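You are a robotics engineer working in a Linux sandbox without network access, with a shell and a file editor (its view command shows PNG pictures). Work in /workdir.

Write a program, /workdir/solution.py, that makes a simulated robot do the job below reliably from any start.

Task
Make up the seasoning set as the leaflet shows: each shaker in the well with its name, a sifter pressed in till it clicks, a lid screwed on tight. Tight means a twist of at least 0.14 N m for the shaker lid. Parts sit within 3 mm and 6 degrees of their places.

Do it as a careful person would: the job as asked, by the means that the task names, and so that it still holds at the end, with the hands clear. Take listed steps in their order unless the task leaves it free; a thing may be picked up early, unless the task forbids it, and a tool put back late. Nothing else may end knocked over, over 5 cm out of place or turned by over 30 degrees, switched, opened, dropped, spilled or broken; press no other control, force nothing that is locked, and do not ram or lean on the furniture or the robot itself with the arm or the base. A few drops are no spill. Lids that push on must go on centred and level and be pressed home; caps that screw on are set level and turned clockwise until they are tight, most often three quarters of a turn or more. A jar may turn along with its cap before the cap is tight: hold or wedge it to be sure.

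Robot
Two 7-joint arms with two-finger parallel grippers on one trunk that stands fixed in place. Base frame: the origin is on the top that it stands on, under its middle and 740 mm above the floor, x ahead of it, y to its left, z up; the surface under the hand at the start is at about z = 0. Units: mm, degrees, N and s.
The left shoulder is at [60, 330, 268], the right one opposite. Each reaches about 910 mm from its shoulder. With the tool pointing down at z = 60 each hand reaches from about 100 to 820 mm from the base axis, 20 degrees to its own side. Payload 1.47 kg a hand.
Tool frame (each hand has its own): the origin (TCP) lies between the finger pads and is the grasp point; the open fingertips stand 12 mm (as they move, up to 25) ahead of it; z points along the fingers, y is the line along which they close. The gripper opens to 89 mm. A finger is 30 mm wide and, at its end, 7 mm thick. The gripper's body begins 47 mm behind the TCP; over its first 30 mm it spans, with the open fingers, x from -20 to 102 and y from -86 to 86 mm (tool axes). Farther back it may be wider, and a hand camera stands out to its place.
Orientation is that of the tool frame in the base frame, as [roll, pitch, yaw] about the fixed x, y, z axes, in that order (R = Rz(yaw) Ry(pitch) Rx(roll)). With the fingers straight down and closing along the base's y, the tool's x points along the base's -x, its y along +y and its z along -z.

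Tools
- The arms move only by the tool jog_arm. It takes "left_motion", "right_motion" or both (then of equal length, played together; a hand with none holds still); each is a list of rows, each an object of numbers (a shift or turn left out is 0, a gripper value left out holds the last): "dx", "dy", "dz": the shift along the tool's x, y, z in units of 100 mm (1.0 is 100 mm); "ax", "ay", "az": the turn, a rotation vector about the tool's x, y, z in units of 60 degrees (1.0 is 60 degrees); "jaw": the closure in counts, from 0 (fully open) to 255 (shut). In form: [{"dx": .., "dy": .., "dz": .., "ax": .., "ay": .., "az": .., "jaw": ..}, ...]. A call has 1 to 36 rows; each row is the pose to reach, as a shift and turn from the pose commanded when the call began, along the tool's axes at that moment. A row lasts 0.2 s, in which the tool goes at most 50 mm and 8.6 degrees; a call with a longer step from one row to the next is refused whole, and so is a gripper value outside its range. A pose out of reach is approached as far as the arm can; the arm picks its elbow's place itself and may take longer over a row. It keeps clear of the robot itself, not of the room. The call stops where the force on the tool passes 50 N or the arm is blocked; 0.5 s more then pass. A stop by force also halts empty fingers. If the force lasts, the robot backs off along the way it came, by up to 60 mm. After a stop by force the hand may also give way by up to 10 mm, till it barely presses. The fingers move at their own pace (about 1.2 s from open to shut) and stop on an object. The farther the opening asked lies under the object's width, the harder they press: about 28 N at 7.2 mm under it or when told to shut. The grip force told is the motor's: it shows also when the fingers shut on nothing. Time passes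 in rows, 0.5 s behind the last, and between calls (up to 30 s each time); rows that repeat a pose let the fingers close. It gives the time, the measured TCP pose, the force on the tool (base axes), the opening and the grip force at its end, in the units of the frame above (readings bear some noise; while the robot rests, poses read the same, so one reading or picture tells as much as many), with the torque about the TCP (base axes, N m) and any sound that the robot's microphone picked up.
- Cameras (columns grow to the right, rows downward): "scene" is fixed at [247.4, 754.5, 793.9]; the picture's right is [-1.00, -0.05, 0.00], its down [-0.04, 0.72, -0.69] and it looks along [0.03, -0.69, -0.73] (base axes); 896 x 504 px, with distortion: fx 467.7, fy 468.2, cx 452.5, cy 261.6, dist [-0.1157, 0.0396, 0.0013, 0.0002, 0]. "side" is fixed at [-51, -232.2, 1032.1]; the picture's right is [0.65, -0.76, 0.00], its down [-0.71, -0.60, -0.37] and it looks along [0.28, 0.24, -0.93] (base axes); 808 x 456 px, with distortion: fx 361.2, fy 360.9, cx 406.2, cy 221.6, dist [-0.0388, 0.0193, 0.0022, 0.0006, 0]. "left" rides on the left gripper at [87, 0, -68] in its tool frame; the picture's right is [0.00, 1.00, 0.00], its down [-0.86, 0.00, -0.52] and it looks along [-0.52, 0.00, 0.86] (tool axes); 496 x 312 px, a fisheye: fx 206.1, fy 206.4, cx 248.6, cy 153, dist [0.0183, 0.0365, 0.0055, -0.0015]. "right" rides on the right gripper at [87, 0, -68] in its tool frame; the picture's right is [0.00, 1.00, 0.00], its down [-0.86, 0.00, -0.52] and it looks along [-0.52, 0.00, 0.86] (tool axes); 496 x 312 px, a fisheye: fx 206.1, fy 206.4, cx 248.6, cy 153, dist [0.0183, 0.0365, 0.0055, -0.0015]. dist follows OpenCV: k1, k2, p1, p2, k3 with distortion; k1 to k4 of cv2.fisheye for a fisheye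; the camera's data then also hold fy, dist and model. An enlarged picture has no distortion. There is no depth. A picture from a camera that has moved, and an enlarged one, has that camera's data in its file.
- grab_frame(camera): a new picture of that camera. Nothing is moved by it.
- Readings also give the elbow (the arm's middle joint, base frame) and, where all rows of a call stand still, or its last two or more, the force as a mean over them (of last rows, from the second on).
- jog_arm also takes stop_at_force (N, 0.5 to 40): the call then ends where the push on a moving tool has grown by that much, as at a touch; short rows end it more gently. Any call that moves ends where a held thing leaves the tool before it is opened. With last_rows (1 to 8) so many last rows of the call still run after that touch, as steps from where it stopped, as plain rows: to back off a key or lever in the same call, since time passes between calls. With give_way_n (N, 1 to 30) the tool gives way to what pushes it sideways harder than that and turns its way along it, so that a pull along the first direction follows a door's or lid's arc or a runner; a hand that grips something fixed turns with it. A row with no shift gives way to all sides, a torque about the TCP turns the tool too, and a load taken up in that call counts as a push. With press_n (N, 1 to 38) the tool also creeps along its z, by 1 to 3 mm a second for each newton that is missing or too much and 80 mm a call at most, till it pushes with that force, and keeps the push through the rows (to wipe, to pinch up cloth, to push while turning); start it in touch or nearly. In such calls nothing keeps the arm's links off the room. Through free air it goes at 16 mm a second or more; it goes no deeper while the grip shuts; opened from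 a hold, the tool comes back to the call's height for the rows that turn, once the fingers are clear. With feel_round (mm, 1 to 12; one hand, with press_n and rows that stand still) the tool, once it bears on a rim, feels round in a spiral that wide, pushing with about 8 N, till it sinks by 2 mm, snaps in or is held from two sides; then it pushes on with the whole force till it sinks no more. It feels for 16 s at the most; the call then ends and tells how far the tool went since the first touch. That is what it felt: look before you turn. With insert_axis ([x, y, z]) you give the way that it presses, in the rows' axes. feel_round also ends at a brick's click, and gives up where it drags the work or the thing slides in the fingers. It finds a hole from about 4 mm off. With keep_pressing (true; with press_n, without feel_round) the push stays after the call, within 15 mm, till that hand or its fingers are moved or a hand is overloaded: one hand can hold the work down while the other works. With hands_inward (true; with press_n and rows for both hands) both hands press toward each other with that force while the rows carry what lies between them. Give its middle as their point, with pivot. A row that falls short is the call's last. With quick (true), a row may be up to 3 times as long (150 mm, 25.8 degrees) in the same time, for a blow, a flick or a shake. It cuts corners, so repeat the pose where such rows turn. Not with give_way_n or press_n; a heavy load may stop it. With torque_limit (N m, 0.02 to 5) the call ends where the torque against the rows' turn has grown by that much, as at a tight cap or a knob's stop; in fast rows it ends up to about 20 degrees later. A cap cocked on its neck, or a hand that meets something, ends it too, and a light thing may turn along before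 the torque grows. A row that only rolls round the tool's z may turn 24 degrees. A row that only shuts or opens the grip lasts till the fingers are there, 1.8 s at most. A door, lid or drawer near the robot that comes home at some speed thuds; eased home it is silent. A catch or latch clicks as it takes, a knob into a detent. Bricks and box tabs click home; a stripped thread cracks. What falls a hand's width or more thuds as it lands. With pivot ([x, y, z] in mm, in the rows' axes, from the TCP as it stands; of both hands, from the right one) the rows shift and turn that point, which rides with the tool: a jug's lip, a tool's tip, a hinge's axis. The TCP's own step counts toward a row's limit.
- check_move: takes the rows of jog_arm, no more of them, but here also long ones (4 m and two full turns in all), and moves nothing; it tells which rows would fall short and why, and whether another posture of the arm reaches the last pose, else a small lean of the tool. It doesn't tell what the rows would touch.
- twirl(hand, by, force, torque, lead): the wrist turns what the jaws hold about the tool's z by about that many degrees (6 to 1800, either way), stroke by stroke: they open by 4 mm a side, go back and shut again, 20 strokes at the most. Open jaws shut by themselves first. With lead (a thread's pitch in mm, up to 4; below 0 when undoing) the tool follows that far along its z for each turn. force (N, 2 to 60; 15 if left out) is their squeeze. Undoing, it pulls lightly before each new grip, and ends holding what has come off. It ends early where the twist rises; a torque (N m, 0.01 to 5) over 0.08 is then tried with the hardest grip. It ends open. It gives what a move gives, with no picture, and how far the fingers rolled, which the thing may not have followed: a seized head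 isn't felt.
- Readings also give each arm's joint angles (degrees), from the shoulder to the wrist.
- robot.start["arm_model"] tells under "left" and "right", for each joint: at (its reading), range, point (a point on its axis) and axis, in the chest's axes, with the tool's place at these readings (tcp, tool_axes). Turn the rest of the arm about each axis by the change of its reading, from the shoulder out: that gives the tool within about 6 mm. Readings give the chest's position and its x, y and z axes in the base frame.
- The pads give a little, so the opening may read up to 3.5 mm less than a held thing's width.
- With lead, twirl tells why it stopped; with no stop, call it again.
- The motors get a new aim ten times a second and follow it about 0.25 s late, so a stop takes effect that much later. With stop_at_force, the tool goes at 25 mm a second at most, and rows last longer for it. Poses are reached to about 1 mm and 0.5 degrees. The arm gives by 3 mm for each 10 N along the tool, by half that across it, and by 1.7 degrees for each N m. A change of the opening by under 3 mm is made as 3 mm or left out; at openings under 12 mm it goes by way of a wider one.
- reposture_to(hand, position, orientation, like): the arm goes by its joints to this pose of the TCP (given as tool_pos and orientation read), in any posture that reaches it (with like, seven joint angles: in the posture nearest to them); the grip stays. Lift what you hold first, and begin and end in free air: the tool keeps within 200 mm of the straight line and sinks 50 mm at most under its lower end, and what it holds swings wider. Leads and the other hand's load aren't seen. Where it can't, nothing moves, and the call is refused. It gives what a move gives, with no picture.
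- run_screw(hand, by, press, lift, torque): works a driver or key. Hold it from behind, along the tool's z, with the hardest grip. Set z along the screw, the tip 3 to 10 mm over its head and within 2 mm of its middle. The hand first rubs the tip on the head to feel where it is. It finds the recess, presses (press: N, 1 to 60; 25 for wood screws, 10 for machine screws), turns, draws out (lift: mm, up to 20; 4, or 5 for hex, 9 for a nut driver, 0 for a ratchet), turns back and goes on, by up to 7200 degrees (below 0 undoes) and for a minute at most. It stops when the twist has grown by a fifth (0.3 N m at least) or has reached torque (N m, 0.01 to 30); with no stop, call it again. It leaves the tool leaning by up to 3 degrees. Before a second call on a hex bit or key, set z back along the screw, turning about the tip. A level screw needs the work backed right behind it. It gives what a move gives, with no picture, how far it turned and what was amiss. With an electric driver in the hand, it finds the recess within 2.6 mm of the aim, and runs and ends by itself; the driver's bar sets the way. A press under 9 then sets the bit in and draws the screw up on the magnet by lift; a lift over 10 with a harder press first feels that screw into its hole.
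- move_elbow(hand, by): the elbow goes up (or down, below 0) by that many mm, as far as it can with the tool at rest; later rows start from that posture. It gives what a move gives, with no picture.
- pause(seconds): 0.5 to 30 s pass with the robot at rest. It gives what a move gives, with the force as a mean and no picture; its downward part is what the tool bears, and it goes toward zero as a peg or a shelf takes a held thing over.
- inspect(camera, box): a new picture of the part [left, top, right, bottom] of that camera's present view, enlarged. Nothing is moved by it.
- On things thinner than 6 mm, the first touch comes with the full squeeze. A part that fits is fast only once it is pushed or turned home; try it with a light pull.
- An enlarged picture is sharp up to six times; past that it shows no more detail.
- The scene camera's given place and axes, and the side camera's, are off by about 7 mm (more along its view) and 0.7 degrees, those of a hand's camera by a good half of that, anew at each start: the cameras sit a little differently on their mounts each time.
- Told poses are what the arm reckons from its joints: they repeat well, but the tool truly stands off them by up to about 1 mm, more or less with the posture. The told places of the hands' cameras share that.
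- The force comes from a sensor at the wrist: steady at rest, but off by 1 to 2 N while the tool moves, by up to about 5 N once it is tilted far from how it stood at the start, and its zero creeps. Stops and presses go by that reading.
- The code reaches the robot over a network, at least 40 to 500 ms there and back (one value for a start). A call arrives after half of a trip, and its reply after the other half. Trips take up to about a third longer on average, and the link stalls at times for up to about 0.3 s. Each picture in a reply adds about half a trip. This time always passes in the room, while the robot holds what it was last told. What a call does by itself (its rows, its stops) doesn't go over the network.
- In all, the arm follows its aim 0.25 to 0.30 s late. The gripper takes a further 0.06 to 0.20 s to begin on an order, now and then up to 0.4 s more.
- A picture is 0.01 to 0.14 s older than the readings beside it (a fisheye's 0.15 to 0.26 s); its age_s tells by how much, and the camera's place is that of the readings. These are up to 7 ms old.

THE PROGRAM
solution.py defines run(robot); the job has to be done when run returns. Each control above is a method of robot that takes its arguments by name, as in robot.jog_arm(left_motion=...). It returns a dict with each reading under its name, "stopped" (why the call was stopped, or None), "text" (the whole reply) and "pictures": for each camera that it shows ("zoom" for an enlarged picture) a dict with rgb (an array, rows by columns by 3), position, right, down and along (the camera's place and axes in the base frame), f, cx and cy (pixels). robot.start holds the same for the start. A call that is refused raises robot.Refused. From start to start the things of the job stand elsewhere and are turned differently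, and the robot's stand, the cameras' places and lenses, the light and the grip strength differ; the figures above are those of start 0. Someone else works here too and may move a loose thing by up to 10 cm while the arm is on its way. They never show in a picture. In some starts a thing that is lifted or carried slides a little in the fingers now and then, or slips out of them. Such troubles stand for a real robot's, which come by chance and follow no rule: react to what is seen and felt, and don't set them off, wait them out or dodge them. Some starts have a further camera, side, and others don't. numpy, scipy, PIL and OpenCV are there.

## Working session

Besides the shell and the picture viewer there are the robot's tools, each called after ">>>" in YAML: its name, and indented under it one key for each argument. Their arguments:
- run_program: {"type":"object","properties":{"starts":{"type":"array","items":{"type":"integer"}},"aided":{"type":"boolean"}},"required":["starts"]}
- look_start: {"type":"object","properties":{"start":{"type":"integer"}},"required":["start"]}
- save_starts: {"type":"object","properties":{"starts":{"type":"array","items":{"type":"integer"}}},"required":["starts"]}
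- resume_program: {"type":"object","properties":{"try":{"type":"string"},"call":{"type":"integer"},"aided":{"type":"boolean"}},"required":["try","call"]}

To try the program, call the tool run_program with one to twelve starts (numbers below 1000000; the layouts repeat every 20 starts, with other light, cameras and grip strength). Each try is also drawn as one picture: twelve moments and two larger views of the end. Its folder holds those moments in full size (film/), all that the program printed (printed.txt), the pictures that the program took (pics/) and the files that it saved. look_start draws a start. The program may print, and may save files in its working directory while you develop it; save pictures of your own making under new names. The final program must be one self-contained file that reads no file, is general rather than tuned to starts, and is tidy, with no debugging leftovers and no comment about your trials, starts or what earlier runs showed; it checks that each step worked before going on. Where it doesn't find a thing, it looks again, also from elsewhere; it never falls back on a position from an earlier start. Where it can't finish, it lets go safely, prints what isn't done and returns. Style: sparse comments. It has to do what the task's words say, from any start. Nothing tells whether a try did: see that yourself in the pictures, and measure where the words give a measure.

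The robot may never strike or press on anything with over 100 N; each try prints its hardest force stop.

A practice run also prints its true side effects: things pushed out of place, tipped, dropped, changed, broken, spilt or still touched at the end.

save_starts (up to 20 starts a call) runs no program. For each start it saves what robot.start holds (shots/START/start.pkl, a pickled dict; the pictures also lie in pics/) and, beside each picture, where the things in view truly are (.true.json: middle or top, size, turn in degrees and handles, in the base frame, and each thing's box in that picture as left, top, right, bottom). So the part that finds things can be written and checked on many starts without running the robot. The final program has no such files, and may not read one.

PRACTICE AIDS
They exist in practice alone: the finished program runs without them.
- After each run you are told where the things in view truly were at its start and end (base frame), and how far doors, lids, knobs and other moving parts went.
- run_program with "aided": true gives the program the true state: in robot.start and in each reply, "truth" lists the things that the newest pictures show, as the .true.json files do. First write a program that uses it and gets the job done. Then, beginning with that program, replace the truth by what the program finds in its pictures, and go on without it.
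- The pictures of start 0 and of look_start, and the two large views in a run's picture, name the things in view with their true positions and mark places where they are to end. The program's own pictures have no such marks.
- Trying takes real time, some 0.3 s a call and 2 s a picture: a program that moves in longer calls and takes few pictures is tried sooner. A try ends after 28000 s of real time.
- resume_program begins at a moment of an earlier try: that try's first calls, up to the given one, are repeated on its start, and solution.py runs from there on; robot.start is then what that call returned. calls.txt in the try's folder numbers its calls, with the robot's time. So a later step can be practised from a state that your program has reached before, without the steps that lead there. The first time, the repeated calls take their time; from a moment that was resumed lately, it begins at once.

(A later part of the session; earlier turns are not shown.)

>>> run_program:
  starts: [320,321,322,323,324,325,326,327,328,329,330,331]

```text
start 320: the program ran to its end; ended at 1251 s after 693 calls; force stops 0; side effects: none; picture: runs/035_start320/film.png
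truly, at the start (base frame, mm): seasoning block middle [307.0, 78.0, 15.0], turned -95.0 degrees; garlic shaker middle [321.0, 443.0, 46.0], turned -81.0 degrees; paprika shaker middle [258.0, 425.0, 46.0], turned 78.0 degrees; basil shaker middle [447.0, 426.0, 21.0], turned 38.0 degrees; pepper shaker middle [262.0, 288.0, 46.0], turned 1.0 degrees; sifter middle [253.0, -143.0, 16.0], turned 90.0 degrees; sifter middle [126.0, -240.0, 6.0], turned 17.0 degrees; sifter middle [353.0, -119.0, 16.0], turned 60.0 degrees; sifter middle [313.0, -207.0, 16.0], turned 110.0 degrees; shaker lid middle [220.0, -321.0, 16.0], turned -10.0 degrees; shaker lid middle [298.0, -274.0, 20.0], turned 167.0 degrees; shaker lid middle [428.0, -275.0, 20.0], turned 159.0 degrees; shaker lid middle [424.0, -142.0, 20.0], turned -61.0 degrees; seasoning set leaflet middle [562.0, 199.0, 133.0], turned -90.0 degrees; lid board middle [325.0, -215.0, 5.0], turned -90.0 degrees; shaker board middle [310.0, 374.0, 5.0], turned -87.0 degrees
truly, at the end (base frame, mm): seasoning block middle [307.0, 78.0, 15.0], turned -95.0 degrees; garlic shaker middle [329.0, 189.0, 46.0], turned -94.0 degrees; paprika shaker middle [323.0, 114.0, 46.0], turned -5.0 degrees; basil shaker middle [316.0, 39.0, 46.0], turned 84.0 degrees; pepper shaker middle [309.0, -35.0, 46.0], turned -3.0 degrees; sifter middle [323.0, 114.0, 81.0], turned 85.0 degrees; sifter middle [309.0, -35.0, 81.0], turned -138.0 degrees; sifter middle [329.0, 189.0, 81.0], turned 102.0 degrees; sifter middle [316.0, 39.0, 81.0], turned -21.0 degrees; shaker lid middle [309.0, -35.0, 80.0], turned -57.0 degrees; shaker lid middle [316.0, 39.0, 80.0], turned 172.0 degrees; shaker lid middle [329.0, 189.0, 80.0], turned 17.0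 degrees; shaker lid middle [323.0, 114.0, 80.0], turned -39.0 degrees; lid board middle [325.0, -215.0, 5.0], turned -90.0 degrees; shaker board middle [310.0, 374.0, 5.0], turned -87.0 degrees; basil plant middle [625.0, -511.0, 125.0], turned -90.0 degrees
the garlic has slipped out of the fingers
the sifter did not go in

start 321: the program ran to its end; ended at 1105 s after 637 calls; force stops 0; side effects: none; picture: runs/035_start321/film.png
truly, at the start (base frame, mm): seasoning block middle [261.0, 155.0, 15.0], turned -97.0 degrees; garlic shaker middle [341.0, 502.0, 46.0], turned -113.0 degrees; paprika shaker middle [276.0, 481.0, 46.0], turned 95.0 degrees; basil shaker middle [397.0, 396.0, 21.0], turned -76.0 degrees; pepper shaker middle [277.0, 359.0, 46.0], turned 16.0 degrees; sifter middle [203.0, -93.0, 16.0], turned 90.0 degrees; sifter middle [42.0, -217.0, 6.0], turned -22.0 degrees; sifter middle [299.0, -104.0, 16.0], turned 85.0 degrees; sifter middle [275.0, -165.0, 16.0], turned 90.0 degrees; shaker lid middle [207.0, -261.0, 20.0], turned -29.0 degrees; shaker lid middle [304.0, -264.0, 20.0], turned -179.0 degrees; shaker lid middle [377.0, -55.0, 16.0], turned 34.0 degrees; shaker lid middle [372.0, -192.0, 20.0], turned 44.0 degrees; seasoning set leaflet middle [527.0, 160.0, 133.0], turned -90.0 degrees; lid board middle [275.0, -165.0, 5.0], turned -90.0 degrees; basil plant middle [575.0, -461.0, 125.0], turned -90.0 degrees
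truly, at the end (base frame, mm): seasoning block middle [261.0, 155.0, 15.0], turned -97.0 degrees; garlic shaker middle [287.0, 265.0, 46.0], turned -98.0 degrees; paprika shaker middle [278.0, 190.0, 46.0], turned -96.0 degrees; basil shaker middle [268.0, 116.0, 46.0], turned -96.0 degrees; pepper shaker middle [259.0, 41.0, 46.0], turned -96.0 degrees; sifter middle [278.0, 190.0, 81.0], turned -141.0 degrees; sifter middle [259.0, 41.0, 81.0], turned -50.0 degrees; sifter middle [287.0, 265.0, 81.0], turned 37.0 degrees; sifter middle [268.0, 116.0, 81.0], turned -171.0 degrees; shaker lid middle [259.0, 41.0, 80.0], turned 165.0 degrees; shaker lid middle [268.0, 116.0, 80.0], turned -173.0 degrees; shaker lid middle [287.0, 265.0, 80.0], turned -24.0 degrees; shaker lid middle [278.0, 190.0, 80.0], turned 29.0 degrees; basil plant middle [575.0, -461.0, 125.0], turned -90.0 degrees; shaker board middle [256.0, 433.0, 5.0], turned -87.0 degrees; lid board middle [275.0, -165.0, 5.0], turned -90.0 degrees

start 322: the program ran to its end; ended at 1058 s after 587 calls; force stops 0; side effects: none; picture: runs/035_start322/film.png
truly, at the start (base frame, mm): seasoning block middle [309.0, 91.0, 15.0], turned -92.0 degrees; garlic shaker middle [374.0, 415.0, 46.0], turned -160.0 degrees; paprika shaker middle [312.0, 413.0, 46.0], turned 12.0 degrees; basil shaker middle [394.0, 328.0, 46.0], turned 31.0 degrees; pepper shaker middle [296.0, 346.0, 46.0], turned -156.0 degrees; sifter middle [180.0, -50.0, 6.0], turned -84.0 degrees; sifter middle [253.0, -215.0, 16.0], turned 90.0 degrees; sifter middle [389.0, -200.0, 16.0], turned -33.0 degrees; sifter middle [317.0, -252.0, 16.0], turned 105.0 degrees; shaker lid middle [238.0, -273.0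, 20.0], turned 154.0 degrees; shaker lid middle [321.0, -318.0, 20.0], turned -105.0 degrees; shaker lid middle [398.0, -108.0, 20.0], turned -128.0 degrees; shaker lid middle [406.0, -299.0, 20.0], turned 167.0 degrees; seasoning set leaflet middle [581.0, 173.0, 133.0], turned -79.0 degrees; lid board middle [325.0, -215.0, 5.0], turned -90.0 degrees; basil plant middle [625.0, -511.0, 125.0], turned -90.0 degrees
truly, at the end (base frame, mm): seasoning block middle [310.0, 91.0, 15.0], turned -92.0 degrees; garlic shaker middle [326.0, 203.0, 46.0], turned 178.0 degrees; paprika shaker middle [323.0, 128.0, 46.0], turned 87.0 degrees; basil shaker middle [320.0, 54.0, 46.0], turned -93.0 degrees; pepper shaker middle [316.0, -22.0, 46.0], turned -2.0 degrees; sifter middle [326.0, 203.0, 81.0], turned 104.0 degrees; sifter middle [316.0, -22.0, 81.0], turned -17.0 degrees; sifter middle [323.0, 128.0, 81.0], turned 162.0 degrees; sifter middle [320.0, 54.0, 81.0], turned 117.0 degrees; shaker lid middle [316.0, -22.0, 80.0], turned -15.0 degrees; shaker lid middle [320.0, 54.0, 80.0], turned 133.0 degrees; shaker lid middle [326.0, 203.0, 80.0], turned -17.0 degrees; shaker lid middle [323.0, 128.0, 80.0], turned 101.0 degrees; lid board middle [325.0, -215.0, 5.0], turned -90.0 degrees; shaker board middle [303.0, 376.0, 5.0], turned -82.0 degrees; basil plant middle [625.0, -511.0, 125.0], turned -90.0 degrees
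the fingers did not get round the sifter
the sifter is not where it was thought to be

start 323: the program ran to its end; ended at 1023 s after 592 calls; force stops 0; side effects: none; picture: runs/035_start323/film.png
truly, at the start (base frame, mm): seasoning block middle [300.0, 103.0, 15.0], turned -84.0 degrees; garlic shaker middle [366.0, 472.0, 46.0], turned -106.0 degrees; paprika shaker middle [274.0, 426.0, 46.0], turned -98.0 degrees; basil shaker middle [347.0, 311.0, 46.0], turned 79.0 degrees; pepper shaker middle [255.0, 356.0, 46.0], turned 1.0 degrees; sifter middle [255.0, -143.0, 16.0], turned 90.0 degrees; sifter middle [254.0, -215.0, 16.0], turned 90.0 degrees; sifter middle [345.0, -126.0, 16.0], turned 1.0 degrees; sifter middle [366.0, -231.0, 16.0], turned -3.0 degrees; shaker lid middle [193.0, -274.0, 10.0], turned -157.0 degrees; shaker lid middle [326.0, -287.0, 20.0], turned 90.0 degrees; shaker lid middle [401.0, -169.0, 20.0], turned -166.0 degrees; shaker lid middle [408.0, -309.0, 20.0], turned 178.0 degrees; seasoning set leaflet middle [568.0, 84.0, 133.0], turned -87.0 degrees; lid board middle [326.0, -215.0, 5.0], turned -90.0 degrees; shaker board middle [320.0, 380.0, 5.0], turned -90.0 degrees
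truly, at the end (base frame, mm): seasoning block middle [300.0, 103.0, 15.0], turned -84.0 degrees; garlic shaker middle [301.0, 216.0, 46.0], turned 96.0 degrees; paprika shaker middle [309.0, 141.0, 46.0], turned 6.0 degrees; basil shaker middle [316.0, 67.0, 46.0], turned 96.0 degrees; pepper shaker middle [323.0, -8.0, 46.0], turned -174.0 degrees; sifter middle [309.0, 141.0, 81.0], turned -158.0 degrees; sifter middle [323.0, -8.0, 81.0], turned -159.0 degrees; sifter middle [301.0, 216.0, 81.0], turned -99.0 degrees; sifter middle [316.0, 67.0, 81.0], turned 125.0 degrees; shaker lid middle [323.0, -8.0, 80.0], turned 31.0 degrees; shaker lid middle [316.0, 67.0, 80.0], turned 86.0 degrees; shaker lid middle [301.0, 216.0, 80.0], turned 54.0 degrees; shaker lid middle [309.0, 141.0, 80.0], turned -87.0 degrees; lid board middle [326.0, -215.0, 5.0], turned -90.0 degrees; shaker board middle [320.0, 380.0, 5.0], turned -90.0 degrees; basil plant middle [625.0, -511.0, 125.0], turned -90.0 degrees

start 324: the program ran to its end; ended at 1083 s after 639 calls; force stops 0; side effects: none; picture: runs/035_start324/film.png
truly, at the start (base frame, mm): seasoning block middle [316.0, 106.0, 15.0], turned -99.0 degrees; garlic shaker middle [343.0, 458.0, 46.0], turned -159.0 degrees; paprika shaker middle [285.0, 407.0, 46.0], turned -98.0 degrees; basil shaker middle [369.0, 349.0, 46.0], turned -81.0 degrees; pepper shaker middle [278.0, 340.0, 46.0], turned -88.0 degrees; sifter middle [253.0, -143.0, 16.0], turned 90.0 degrees; sifter middle [253.0, -215.0, 16.0], turned 90.0 degrees; sifter middle [327.0, -110.0, 16.0], turned 94.0 degrees; sifter middle [404.0, -315.0, 16.0], turned -115.0 degrees; shaker lid middle [197.0, -297.0, 15.0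], turned 43.0 degrees; shaker lid middle [325.0, -287.0, 20.0], turned 90.0 degrees; shaker lid middle [434.0, -120.0, 18.0], turned 172.0 degrees; shaker lid middle [320.0, -215.0, 20.0], turned -65.0 degrees; seasoning set leaflet middle [574.0, 157.0, 133.0], turned -101.0 degrees; lid board middle [325.0, -215.0, 5.0], turned -90.0 degrees; shaker board middle [319.0, 390.0, 5.0], turned -84.0 degrees
truly, at the end (base frame, mm): seasoning block middle [316.0, 107.0, 15.0], turned -99.0 degrees; garlic shaker middle [345.0, 216.0, 46.0], turned 171.0 degrees; paprika shaker middle [334.0, 142.0, 46.0], turned -8.0 degrees; basil shaker middle [322.0, 67.0, 46.0], turned -100.0 degrees; pepper shaker middle [311.0, -7.0, 46.0], turned -98.0 degrees; sifter middle [334.0, 142.0, 81.0], turned 21.0 degrees; sifter middle [311.0, -7.0, 81.0], turned -68.0 degrees; sifter middle [345.0, 216.0, 81.0], turned 126.0 degrees; sifter middle [322.0, 67.0, 81.0], turned -25.0 degrees; shaker lid middle [311.0, -7.0, 80.0], turned 96.0 degrees; shaker lid middle [334.0, 142.0, 80.0], turned 98.0 degrees; shaker lid middle [322.0, 67.0, 80.0], turned 74.0 degrees; shaker lid middle [345.0, 216.0, 80.0], turned -27.0 degrees; lid board middle [325.0, -215.0, 5.0], turned -90.0 degrees; shaker board middle [319.0, 390.0, 5.0], turned -84.0 degrees; basil plant middle [625.0, -511.0, 125.0], turned -90.0 degrees
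the fingers did not get round the sifter
the sifter is not where it was thought to be

start 325: the program ran to its end; ended at 989 s after 606 calls; force stops 0; side effects: none; picture: runs/035_start325/film.png
truly, at the start (base frame, mm): seasoning block middle [323.0, 192.0, 15.0], turned -92.0 degrees; garlic shaker middle [367.0, 576.0, 46.0], turned 110.0 degrees; paprika shaker middle [284.0, 526.0, 46.0], turned 76.0 degrees; basil shaker middle [363.0, 438.0, 46.0], turned -89.0 degrees; pepper shaker middle [294.0, 459.0, 46.0], turned 118.0 degrees; sifter middle [218.0, 73.0, 6.0], turned -38.0 degrees; sifter middle [114.0, -216.0, 6.0], turned -176.0 degrees; sifter middle [427.0, -169.0, 16.0], turned -169.0 degrees; sifter middle [325.0, -33.0, 16.0], turned -71.0 degrees; shaker lid middle [257.0, -156.0, 20.0], turned -89.0 degrees; shaker lid middle [319.0, -218.0, 20.0], turned 161.0 degrees; shaker lid middle [430.0, 0.0, 16.0], turned 170.0 degrees; shaker lid middle [397.0, -115.0, 20.0], turned 90.0 degrees; seasoning set leaflet middle [567.0, 260.0, 133.0], turned -86.0 degrees; lid board middle [325.0, -115.0, 5.0], turned -90.0 degrees; shaker board middle [319.0, 486.0, 5.0], turned -92.0 degrees
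truly, at the end (base frame, mm): seasoning block middle [323.0, 192.0, 15.0], turned -92.0 degrees; garlic shaker middle [339.0, 304.0, 46.0], turned -1.0 degrees; paprika shaker middle [336.0, 230.0, 46.0], turned -1.0 degrees; basil shaker middle [334.0, 154.0, 46.0], turned -92.0 degrees; pepper shaker middle [331.0, 79.0, 46.0], turned 178.0 degrees; sifter middle [336.0, 230.0, 81.0], turned -1.0 degrees; sifter middle [331.0, 79.0, 81.0], turned -47.0 degrees; sifter middle [334.0, 154.0, 81.0], turned -137.0 degrees; sifter middle [339.0, 304.0, 81.0], turned -46.0 degrees; shaker lid middle [334.0, 154.0, 80.0], turned 96.0 degrees; shaker lid middle [331.0, 79.0, 80.0], turned 43.0 degrees; shaker lid middle [336.0, 230.0, 80.0], turned -85.0 degrees; shaker lid middle [339.0, 304.0, 80.0], turned -156.0 degrees; shaker board middle [319.0, 486.0, 5.0], turned -92.0 degrees; basil plant middle [625.0, -411.0, 125.0], turned -90.0 degrees; lid board middle [325.0, -115.0, 5.0], turned -90.0 degrees
the sifter did not go in

start 326: the program ran to its end; ended at 1378 s after 688 calls; force stops 0; side effects: none; picture: runs/035_start326/film.png
truly, at the start (base frame, mm): seasoning block middle [272.0, 143.0, 15.0], turned -88.0 degrees; garlic shaker middle [290.0, 456.0, 46.0], turned -41.0 degrees; paprika shaker middle [202.0, 472.0, 46.0], turned 25.0 degrees; basil shaker middle [318.0, 351.0, 46.0], turned -140.0 degrees; pepper shaker middle [224.0, 384.0, 46.0], turned -94.0 degrees; sifter middle [203.0, -93.0, 16.0], turned 90.0 degrees; sifter middle [203.0, -165.0, 16.0], turned 90.0 degrees; sifter middle [377.0, -59.0, 16.0], turned -107.0 degrees; sifter middle [363.0, -269.0, 16.0], turned 142.0 degrees; shaker lid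 middle [109.0, -228.0, 10.0], turned 170.0 degrees; shaker lid middle [269.0, -176.0, 20.0], turned 178.0 degrees; shaker lid middle [230.0, -282.0, 17.0], turned -48.0 degrees; shaker lid middle [313.0, -71.0, 20.0], turned 34.0 degrees; seasoning set leaflet middle [523.0, 128.0, 133.0], turned -88.0 degrees; lid board middle [275.0, -165.0, 5.0], turned -90.0 degrees; shaker board middle [270.0, 430.0, 5.0], turned -90.0 degrees
truly, at the end (base frame, mm): seasoning block middle [272.0, 143.0, 15.0], turned -88.0 degrees; garlic shaker middle [280.0, 256.0, 46.0], turned 4.0 degrees; paprika shaker middle [283.0, 182.0, 46.0], turned 94.0 degrees; basil shaker middle [286.0, 106.0, 46.0], turned 1.0 degrees; pepper shaker middle [288.0, 31.0, 46.0], turned -89.0 degrees; sifter middle [283.0, 182.0, 81.0], turned -102.0 degrees; sifter middle [286.0, 106.0, 81.0], turned -119.0 degrees; sifter middle [280.0, 256.0, 81.0], turned -146.0 degrees; sifter middle [288.0, 31.0, 81.0], turned 46.0 degrees; shaker lid middle [288.0, 31.0, 80.0], turned -154.0 degrees; shaker lid middle [283.0, 182.0, 80.0], turned -41.0 degrees; shaker lid middle [286.0, 106.0, 80.0], turned -101.0 degrees; shaker lid middle [280.0, 256.0, 80.0], turned 162.0 degrees; basil plant middle [575.0, -461.0, 125.0], turned -90.0 degrees; shaker board middle [270.0, 430.0, 5.0], turned -90.0 degrees; lid board middle [275.0, -165.0, 5.0], turned -90.0 degrees
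the lid has been moved
the lid is not where it was thought to be

start 327: the program ran to its end; ended at 1264 s after 716 calls; force stops 0; side effects: none; picture: runs/035_start327/film.png
truly, at the start (base frame, mm): seasoning block middle [270.0, 127.0, 15.0], turned -86.0 degrees; garlic shaker middle [314.0, 575.0, 21.0], turned -166.0 degrees; paprika shaker middle [254.0, 449.0, 46.0], turned 38.0 degrees; basil shaker middle [361.0, 363.0, 46.0], turned -81.0 degrees; pepper shaker middle [269.0, 334.0, 46.0], turned -176.0 degrees; sifter middle [203.0, -93.0, 16.0], turned 90.0 degrees; sifter middle [53.0, -179.0, 6.0], turned 7.0 degrees; sifter middle [275.0, -104.0, 16.0], turned 46.0 degrees; sifter middle [314.0, -179.0, 16.0], turned -80.0 degrees; shaker lid middle [172.0, -271.0, 17.0], turned -163.0 degrees; shaker lid middle [244.0, -282.0, 18.0], turned 40.0 degrees; shaker lid middle [374.0, -132.0, 20.0], turned 108.0 degrees; shaker lid middle [337.0, -282.0, 17.0], turned -95.0 degrees; seasoning set leaflet middle [522.0, 256.0, 133.0], turned -92.0 degrees; lid board middle [275.0, -165.0, 5.0], turned -90.0 degrees; basil plant middle [575.0, -461.0, 125.0], turned -90.0 degrees
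truly, at the end (base frame, mm): seasoning block middle [270.0, 127.0, 15.0], turned -86.0 degrees; garlic shaker middle [274.0, 240.0, 46.0], turned -86.0 degrees; paprika shaker middle [279.0, 165.0, 46.0], turned -86.0 degrees; basil shaker middle [285.0, 91.0, 46.0], turned -176.0 degrees; pepper shaker middle [290.0, 16.0, 46.0], turned -176.0 degrees; sifter middle [279.0, 165.0, 81.0], turned -71.0 degrees; sifter middle [290.0, 16.0, 81.0], turned 123.0 degrees; sifter middle [274.0, 240.0, 81.0], turned -101.0 degrees; sifter middle [285.0, 91.0, 81.0], turned 78.0 degrees; shaker lid middle [290.0, 16.0, 80.0], turned 32.0 degrees; shaker lid middle [285.0, 91.0, 80.0], turned -8.0 degrees; shaker lid middle [274.0, 240.0, 80.0], turned -13.0 degrees; shaker lid middle [279.0, 165.0, 80.0], turned -4.0 degrees; basil plant middle [575.0, -461.0, 125.0], turned -90.0 degrees; shaker board middle [274.0, 424.0, 5.0], turned -86.0 degrees; lid board middle [275.0, -165.0, 5.0], turned -90.0 degrees
the lid has been moved
the lid is not where it was thought to be

start 328: the program ran to its end; ended at 1435 s after 762 calls; force stops 0; side effects: none; picture: runs/035_start328/film.png
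truly, at the start (base frame, mm): seasoning block middle [219.0, 202.0, 15.0], turned -87.0 degrees; garlic shaker middle [322.0, 554.0, 46.0], turned -58.0 degrees; paprika shaker middle [241.0, 522.0, 46.0], turned -4.0 degrees; basil shaker middle [259.0, 437.0, 46.0], turned -95.0 degrees; pepper shaker middle [172.0, 573.0, 46.0], turned 106.0 degrees; sifter middle [153.0, -43.0, 16.0], turned 90.0 degrees; sifter middle [153.0, -115.0, 16.0], turned 90.0 degrees; sifter middle [191.0, -169.0, 16.0], turned 13.0 degrees; sifter middle [225.0, -115.0, 16.0], turned 90.0 degrees; shaker lid middle [85.0, -215.0, 10.0], turned -155.0 degrees; shaker lid middle [344.0, -205.0, 16.0], turned 24.0 degrees; shaker lid middle [284.0, 3.0, 17.0], turned -174.0 degrees; shaker lid middle [184.0, -236.0, 16.0], turned -64.0 degrees; seasoning set leaflet middle [480.0, 274.0, 133.0], turned -84.0 degrees; lid board middle [225.0, -115.0, 5.0], turned -90.0 degrees; shaker board middle [220.0, 489.0, 5.0], turned -98.0 degrees
truly, at the end (base frame, mm): seasoning block middle [219.0, 202.0, 15.0], turned -87.0 degrees; garlic shaker middle [226.0, 315.0, 46.0], turned 93.0 degrees; paprika shaker middle [230.0, 240.0, 46.0], turned -178.0 degrees; basil shaker middle [233.0, 165.0, 46.0], turned -176.0 degrees; pepper shaker middle [237.0, 91.0, 46.0], turned -87.0 degrees; sifter middle [233.0, 165.0, 81.0], turned 34.0 degrees; sifter middle [230.0, 240.0, 81.0], turned -28.0 degrees; sifter middle [237.0, 91.0, 81.0], turned 137.0 degrees; sifter middle [226.0, 315.0, 81.0], turned 154.0 degrees; shaker lid middle [237.0, 91.0, 80.0], turned -105.0 degrees; shaker lid middle [226.0, 315.0, 80.0], turned -36.0 degrees; shaker lid middle [230.0, 240.0, 80.0], turned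 -141.0 degrees; shaker lid middle [233.0, 165.0, 80.0], turned 135.0 degrees; basil plant middle [525.0, -411.0, 125.0], turned -90.0 degrees; shaker board middle [220.0, 489.0, 5.0], turned -98.0 degrees; seasoning set leaflet middle [480.0, 274.0, 133.0], turned -84.0 degrees
the lid has slipped out of the fingers
the lid is not where it was thought to be

start 329: the program ran to its end; ended at 1145 s after 654 calls; force stops 0; side effects: none; picture: runs/035_start329/film.png
truly, at the start (base frame, mm): seasoning block middle [264.0, 136.0, 15.0], turned -91.0 degrees; garlic shaker middle [344.0, 507.0, 46.0], turned -115.0 degrees; paprika shaker middle [208.0, 462.0, 46.0], turned 156.0 degrees; basil shaker middle [339.0, 370.0, 46.0], turned -124.0 degrees; pepper shaker middle [248.0, 360.0, 46.0], turned 162.0 degrees; sifter middle [203.0, -93.0, 16.0], turned 90.0 degrees; sifter middle [214.0, -202.0, 16.0], turned -141.0 degrees; sifter middle [336.0, -227.0, 16.0], turned -82.0 degrees; sifter middle [359.0, -152.0, 16.0], turned 94.0 degrees; shaker lid middle [161.0, -273.0, 15.0], turned -130.0 degrees; shaker lid middle [248.0, -273.0, 20.0], turned 69.0 degrees; shaker lid middle [342.0, -70.0, 20.0], turned -46.0 degrees; shaker lid middle [346.0, -285.0, 17.0], turned 91.0 degrees; seasoning set leaflet middle [510.0, 203.0, 133.0], turned -85.0 degrees; lid board middle [275.0, -165.0, 5.0], turned -90.0 degrees; basil plant middle [575.0, -461.0, 125.0], turned -90.0 degrees
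truly, at the end (base frame, mm): seasoning block middle [264.0, 136.0, 15.0], turned -91.0 degrees; garlic shaker middle [278.0, 248.0, 46.0], turned -2.0 degrees; paprika shaker middle [277.0, 173.0, 46.0], turned -93.0 degrees; basil shaker middle [275.0, 98.0, 46.0], turned -91.0 degrees; pepper shaker middle [273.0, 23.0, 46.0], turned 180.0 degrees; sifter middle [278.0, 248.0, 81.0], turned -17.0 degrees; sifter middle [277.0, 173.0, 81.0], turned -137.0 degrees; sifter middle [273.0, 23.0, 81.0], turned -30.0 degrees; sifter middle [275.0, 98.0, 81.0], turned -16.0 degrees; shaker lid middle [273.0, 23.0, 80.0], turned -76.0 degrees; shaker lid middle [275.0, 98.0, 80.0], turned -95.0 degrees; shaker lid middle [278.0, 248.0, 80.0], turned 51.0 degrees; shaker lid middle [277.0, 173.0, 80.0], turned -8.0 degrees; basil plant middle [575.0, -461.0, 125.0], turned -90.0 degrees; shaker board middle [267.0, 437.0, 5.0], turned -89.0 degrees; lid board middle [275.0, -165.0, 5.0], turned -90.0 degrees

start 330: the program ran to its end; ended at 1097 s after 613 calls; force stops 0; side effects: none; picture: runs/035_start330/film.png
truly, at the start (base frame, mm): seasoning block middle [299.0, 193.0, 15.0], turned -85.0 degrees; garlic shaker middle [337.0, 568.0, 46.0], turned -1.0 degrees; paprika shaker middle [274.0, 473.0, 46.0], turned 14.0 degrees; basil shaker middle [391.0, 391.0, 46.0], turned -75.0 degrees; pepper shaker middle [348.0, 502.0, 46.0], turned -68.0 degrees; sifter middle [253.0, -43.0, 16.0], turned 90.0 degrees; sifter middle [253.0, -218.0, 16.0], turned -115.0 degrees; sifter middle [311.0, -50.0, 16.0], turned 155.0 degrees; sifter middle [328.0, -166.0, 16.0], turned 37.0 degrees; shaker lid middle [181.0, -221.0, 10.0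], turned -76.0 degrees; shaker lid middle [400.0, -112.0, 20.0], turned 156.0 degrees; shaker lid middle [390.0, -7.0, 20.0], turned 176.0 degrees; shaker lid middle [386.0, -230.0, 19.0], turned -91.0 degrees; lid board middle [325.0, -115.0, 5.0], turned -90.0 degrees; seasoning set leaflet middle [571.0, 238.0, 133.0], turned -83.0 degrees; basil plant middle [625.0, -411.0, 125.0], turned -90.0 degrees
truly, at the end (base frame, mm): seasoning block middle [299.0, 193.0, 15.0], turned -85.0 degrees; garlic shaker middle [300.0, 306.0, 46.0], turned 95.0 degrees; paprika shaker middle [307.0, 231.0, 46.0], turned -86.0 degrees; basil shaker middle [314.0, 157.0, 46.0], turned -176.0 degrees; pepper shaker middle [322.0, 82.0, 46.0], turned -85.0 degrees; sifter middle [307.0, 231.0, 81.0], turned -115.0 degrees; sifter middle [322.0, 82.0, 81.0], turned -175.0 degrees; sifter middle [300.0, 306.0, 81.0], turned 35.0 degrees; sifter middle [314.0, 157.0, 81.0], turned -86.0 degrees; shaker lid middle [314.0, 157.0, 80.0], turned -150.0 degrees; shaker lid middle [300.0, 306.0, 80.0], turned 78.0 degrees; shaker lid middle [307.0, 231.0, 80.0], turned -5.0 degrees; shaker lid middle [322.0, 82.0, 80.0], turned 15.0 degrees; shaker board middle [320.0, 480.0, 5.0], turned -90.0 degrees; basil plant middle [625.0, -411.0, 125.0], turned -90.0 degrees; lid board middle [325.0, -115.0, 5.0], turned -90.0 degrees

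start 331: the program ran to its end; ended at 1205 s after 661 calls; force stops 0; side effects: none; picture: runs/035_start331/film.png
truly, at the start (base frame, mm): seasoning block middle [299.0, 97.0, 15.0], turned -91.0 degrees; garlic shaker middle [355.0, 450.0, 46.0], turned -151.0 degrees; paprika shaker middle [247.0, 532.0, 21.0], turned -154.0 degrees; basil shaker middle [398.0, 314.0, 46.0], turned 62.0 degrees; pepper shaker middle [294.0, 305.0, 46.0], turned 41.0 degrees; sifter middle [253.0, -143.0, 16.0], turned 90.0 degrees; sifter middle [248.0, -254.0, 16.0], turned 86.0 degrees; sifter middle [325.0, -143.0, 16.0], turned 90.0 degrees; sifter middle [325.0, -215.0, 16.0], turned 90.0 degrees; shaker lid middle [183.0, -321.0, 10.0], turned -171.0 degrees; shaker lid middle [274.0, -336.0, 16.0], turned 117.0 degrees; shaker lid middle [383.0, -139.0, 20.0], turned -33.0 degrees; shaker lid middle [398.0, -334.0, 17.0], turned -154.0 degrees; seasoning set leaflet middle [567.0, 153.0, 133.0], turned -89.0 degrees; lid board middle [325.0, -215.0, 5.0], turned -90.0 degrees; shaker board middle [320.0, 380.0, 5.0], turned -90.0 degrees
truly, at the end (base frame, mm): seasoning block middle [299.0, 97.0, 15.0], turned -91.0 degrees; garlic shaker middle [313.0, 210.0, 46.0], turned -2.0 degrees; paprika shaker middle [312.0, 134.0, 46.0], turned -91.0 degrees; basil shaker middle [310.0, 60.0, 46.0], turned 88.0 degrees; pepper shaker middle [309.0, -16.0, 46.0], turned 89.0 degrees; sifter middle [312.0, 134.0, 81.0], turned 59.0 degrees; sifter middle [309.0, -16.0, 81.0], turned 179.0 degrees; sifter middle [313.0, 210.0, 81.0], turned 74.0 degrees; sifter middle [310.0, 60.0, 81.0], turned -17.0 degrees; shaker lid middle [309.0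, -16.0, 80.0], turned -165.0 degrees; shaker lid middle [310.0, 60.0, 80.0], turned -99.0 degrees; shaker lid middle [313.0, 210.0, 80.0], turned -94.0 degrees; shaker lid middle [312.0, 134.0, 80.0], turned 96.0 degrees; lid board middle [325.0, -215.0, 5.0], turned -90.0 degrees; shaker board middle [320.0, 380.0, 5.0], turned -90.0 degrees; basil plant middle [625.0, -511.0, 125.0], turned -90.0 degrees
```

```bash
cd /workdir/runs && for s in 322 324; do echo == $s; grep -n -B6 -A10 "did not get round" 035_start$s/dbg.txt | cut -c1-210; done; echo == 328; grep -n -B6 -A14 "^the lid has slipped" 035_start328/dbg.txt | cut -c1-210;  echo == 320; grep -n -B5 -A8 "^the garlic has slipped" 035_start320/dbg.txt | cut -c1-210
```

```text
== 322
52-#308 t477 cpu0.4 gauge_load: load [-0.3 -1.6 24.3] lean [-0.2  0.3]
53-#309 t477 cpu0.1 gauge_seat: paprika [324.3 130.   80.5] head -2
54-   felt down to [324.3 130.   82.9] short of goal [ 0.1 -0.   5.4] F [0.1, -0.3, 0.9] 
55-   #323 insert/press_sifter jog_arm [325.2 133.1 111. ] w 0.0  ['heard: snap']
56-#323 t498 cpu0.0 done: paprika sifter
57-#335 t514 cpu1.5 examine: right sifter [ 318.  -249.9   15.9] tilt 0.0 yaw 45.2 s0.00 m0.88
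58:the fingers did not get round the sifter
59-the sifter is not where it was thought to be
60-#358 t550 cpu3.6 seek: sifter swept False
61-  sifter [ 356.3 -192.2   16.2] tilt 1.5 yaw 49.2 s1.21 m0.73
62-#365 t563 cpu1.7 examine: right sifter [ 356.3 -192.4   15.9] tilt 0.0 yaw 48.9 s0.00 m0.89
63-#374 t581 cpu0.0 take: right p [ 356.  -191.7   40.6] head 169 slant 0 w 33.6 seen m0.90 load [-0.2 -0.  24.4] lean [0. 0.]
64-#379 t586 cpu0.3 gauge_load: load [-0.2  1.8 24.6] lean [-0.1  0.2]
65-#380 t586 cpu0.1 gauge_seat: basil [320.2  55.3  80.5] head 178
66-   felt down to [320.2  55.4  82.3] short of goal [-0.   0.3  4.8] F [-0.2, -0.6, 1.4] 
67-   #393 insert/press_sifter jog_arm [320.9  57.1 111. ] w 0.0  ['heard: snap']
68-#393 t606 cpu0.0 done: basil sifter
== 324
45-#272 t382 cpu0.4 gauge_load: load [-0.5  0.2 24.1] lean [-0.1  0.5]
46-#273 t382 cpu0.1 gauge_seat: garlic [345.  215.6  80.5] head -9
47-   felt down to [345.2 215.5  86.8] short of goal [ 0.2 -0.1  9.3] F [-0.1, 0.9, 0.6] 
48-   #289 insert/press_sifter jog_arm [346.9 215.1 110.2] w 0.0  ['heard: snap']
49-#289 t403 cpu0.0 done: garlic sifter
50-#301 t418 cpu1.8 examine: left sifter [ 253.6 -142.9   15.8] tilt 0.0 yaw 30.0 s0.00 m0.88
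51:the fingers did not get round the sifter
52-the sifter is not where it was thought to be
53-#326 t459 cpu4.9 seek: sifter swept False
54-  sifter [ 299.6 -164.8   15.1] tilt 2.1 yaw 60.6 s1.04 m0.77
55-  lid [346.1  25.5  60.2] tilt 108.9 yaw -74.2 s0.50 m0.30
56-#339 t481 cpu1.7 examine: right sifter [ 298.1 -165.5   15.8] tilt 0.0 yaw 0.5 s0.00 m0.89
57-#348 t498 cpu0.0 take: right p [ 298.1 -165.3   40.1] head -89 slant 0 w 33.5 seen m0.97 load [ 0.2 -0.  24.2] lean [0. 0.]
58-#358 t512 cpu0.3 gauge_load: load [ 1.3 -0.9 23.9] lean [ 0.  -0.2]
59-#359 t512 cpu0.1 gauge_seat: paprika [332.  140.4  80.5] head 171
60-   felt down to [332.1 140.7  82.8] short of goal [0.1 0.3 5.3] F [-0.3, 0.5, 0.6] 
61-   #372 insert/press_sifter jog_arm [332.9 143.1 111.1] w 0.0  ['heard: snap']
== 328
92-#621 t1109 cpu0.0 take: left p [ 186.5 -238.8   38.2] head -107 slant 6 w 40.8 seen m0.88 load [-2.   0.  21.6] lean [ 0. 20.]
93-#629 t1125 cpu1.3 put_down: lid [ 199.7 -120.2   20. ] tilt 0.0 yaw -165.0 s0.00 m0.00 slant 20
94-#638 t1143 cpu1.9 examine: left lid [ 200.1 -120.7   20.3] tilt 0.0 yaw -162.6 s0.00 m0.86
95-#645 t1157 cpu0.0 take: left p [ 200.3 -120.    39.4] head -133 slant 0 w 42.0 seen m0.89 load [ 0.7 -0.  19.1] lean [0. 0.]
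96-   !! insert/go/travel/call/rest pause the lid has slipped out of the fingers
97-   !! insert/go/travel reposture_to the lid has slipped out of the fingers
98:the lid has slipped out of the fingers
99-#656 t1174 cpu5.5 seek: lid swept False
100-  lid [195.4  95.8  53.3] tilt 70.2 yaw -140.5 s1.05 m0.91
101-  lid [196.1 -55.6  19.4] tilt 1.4 yaw -17.0 s0.87 m0.64
102-  lid [263.7 142.5  45.3] tilt 86.7 yaw 16.4 s0.58 m0.57
103-the lid is not where it was thought to be
104-#671 t1204 cpu1.2 examine: left lid [196.  -55.7  20.3] tilt 0.0 yaw -14.0 s0.00 m0.93
105-#686 t1229 cpu0.0 take: right p [195.9 -54.3  39.4] head 106 slant 0 w 41.2 seen m0.86 load [-0.1  0.  19. ] lean [0. 0.]
106-#692 t1237 cpu0.4 gauge_load: load [-1.6  1.5 18.5] lean [0.1 0.1]
107-#693 t1237 cpu0.1 gauge_seat: basil [234.  165.9  80. ] head -177
108-   felt down to [234.  166.   86.7] short of goal [-0.1  0.   9.7] F [-0.1, 0.5, 0.6] 
109-   #700 insert/screw_lid twirl [233.2 164.6  99.7] w 61.6 the twist at the wrist rose to the torque asked for ['fingers rolled: 531.0', 'strokes: 5']
110-#700 t1290 cpu0.0 done: basil lid
111-#710 t1306 cpu2.2 examine: right lid [  85.  -213.8   10.4] tilt 0.0 yaw 5.7 s0.00 m0.88
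112-#719 t1323 cpu0.0 take: right p [  86.3 -211.9   33.2] head 51 slant 30 w 41.6 seen m0.86 load [ 9.   0.  20.8] lean [  0. -30.]
== 320
18-  doubts 
19-#123 t182 cpu1.0 examine: left garlic [320.9 443.   45.6] tilt 0.0 yaw 8.9 s0.00 m0.89
20-#131 t198 cpu0.0 take: left p [321.  443.   67.8] head 9 slant 0 w 42.0 seen m0.87 load [ 0.3  0.  22.1] lean [0. 0.]
21-   !! fetch/glide/call/rest pause the garlic has slipped out of the fingers
22-   !! fetch/glide jog_arm the garlic has slipped out of the fingers
23:the garlic has slipped out of the fingers
24-#141 t211 cpu2.1 seek: shaker swept False
25-  shaker [320.6 446.4  46. ] tilt 0.5 yaw 9.1 s0.91 m0.68
26-#147 t221 cpu1.1 examine: left garlic [320.5 447.   46. ] tilt 0.0 yaw 8.9 s0.00 m0.87
27-#155 t234 cpu0.0 take: left p [320.9 447.3  67.3] head 9 slant 0 w 42.0 seen m0.87 load [-0.4  0.  21.4] lean [0. 0.]
28-#162 t242 cpu0.3 gauge_load: load [-0.2 -0.1 21. ] lean [-0.3  0.2]
29-#163 t242 cpu0.1 gauge_seat: garlic [329.7 188.4  46. ] head -5
30-   felt down to [329.4 188.6  46.6] short of goal [-0.2  0.1  3.6] F [0.3, -0.3, -0.2] 
31-#171 t256 cpu0.0 done: garlic shaker
```

View /workdir/runs/035_start328/film.png

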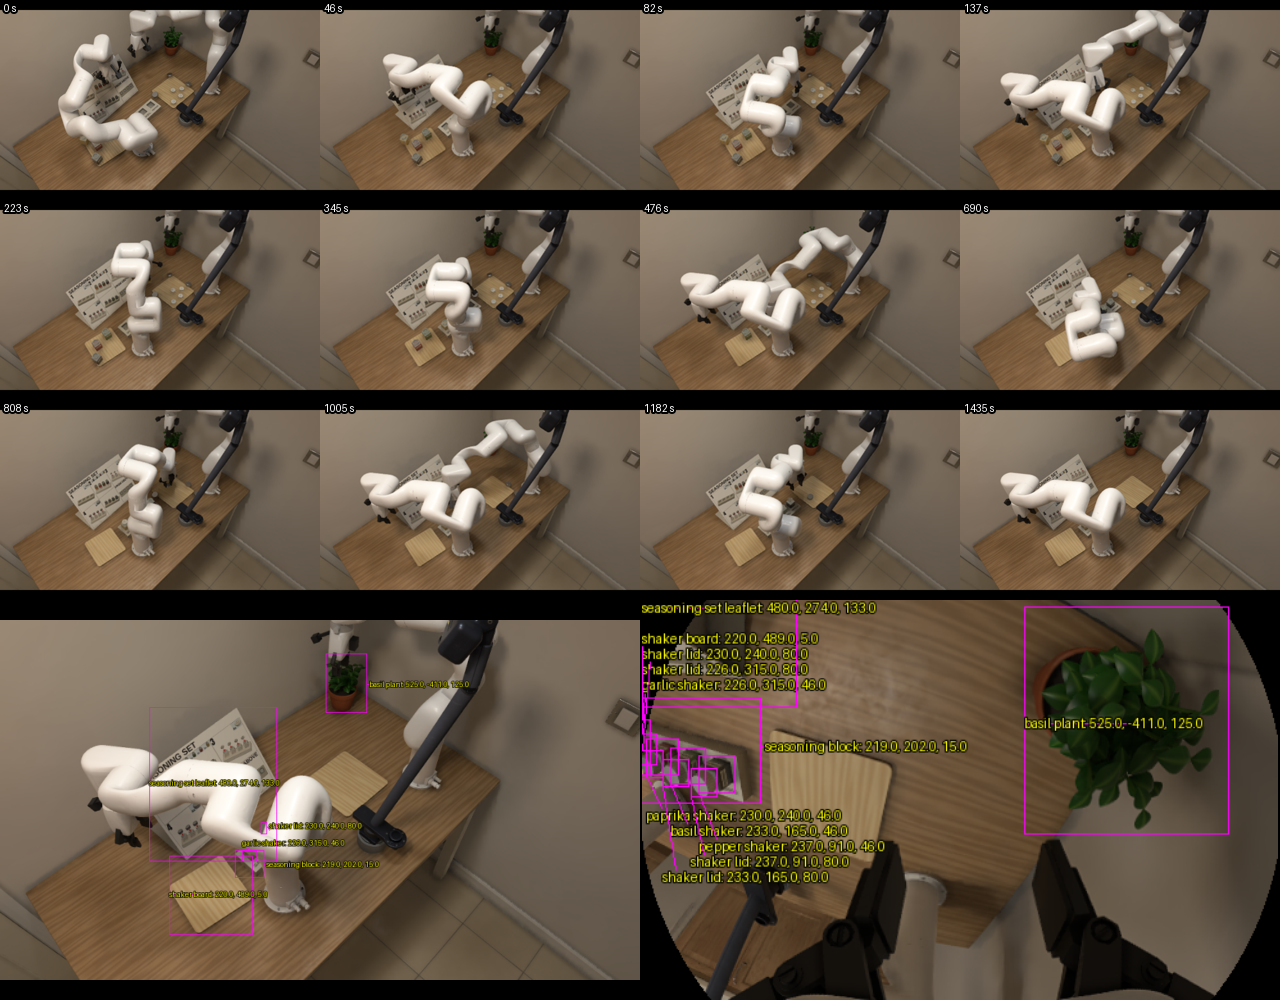

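```bash
cd /workdir/dev; mkdir -p /workdir/bak_0700 && cp p[0-9]_*.py /workdir/bak_0700/; df -h /workdir | tail -1
```

```text
/dev/vda        252G   20G   62G  24% /
```

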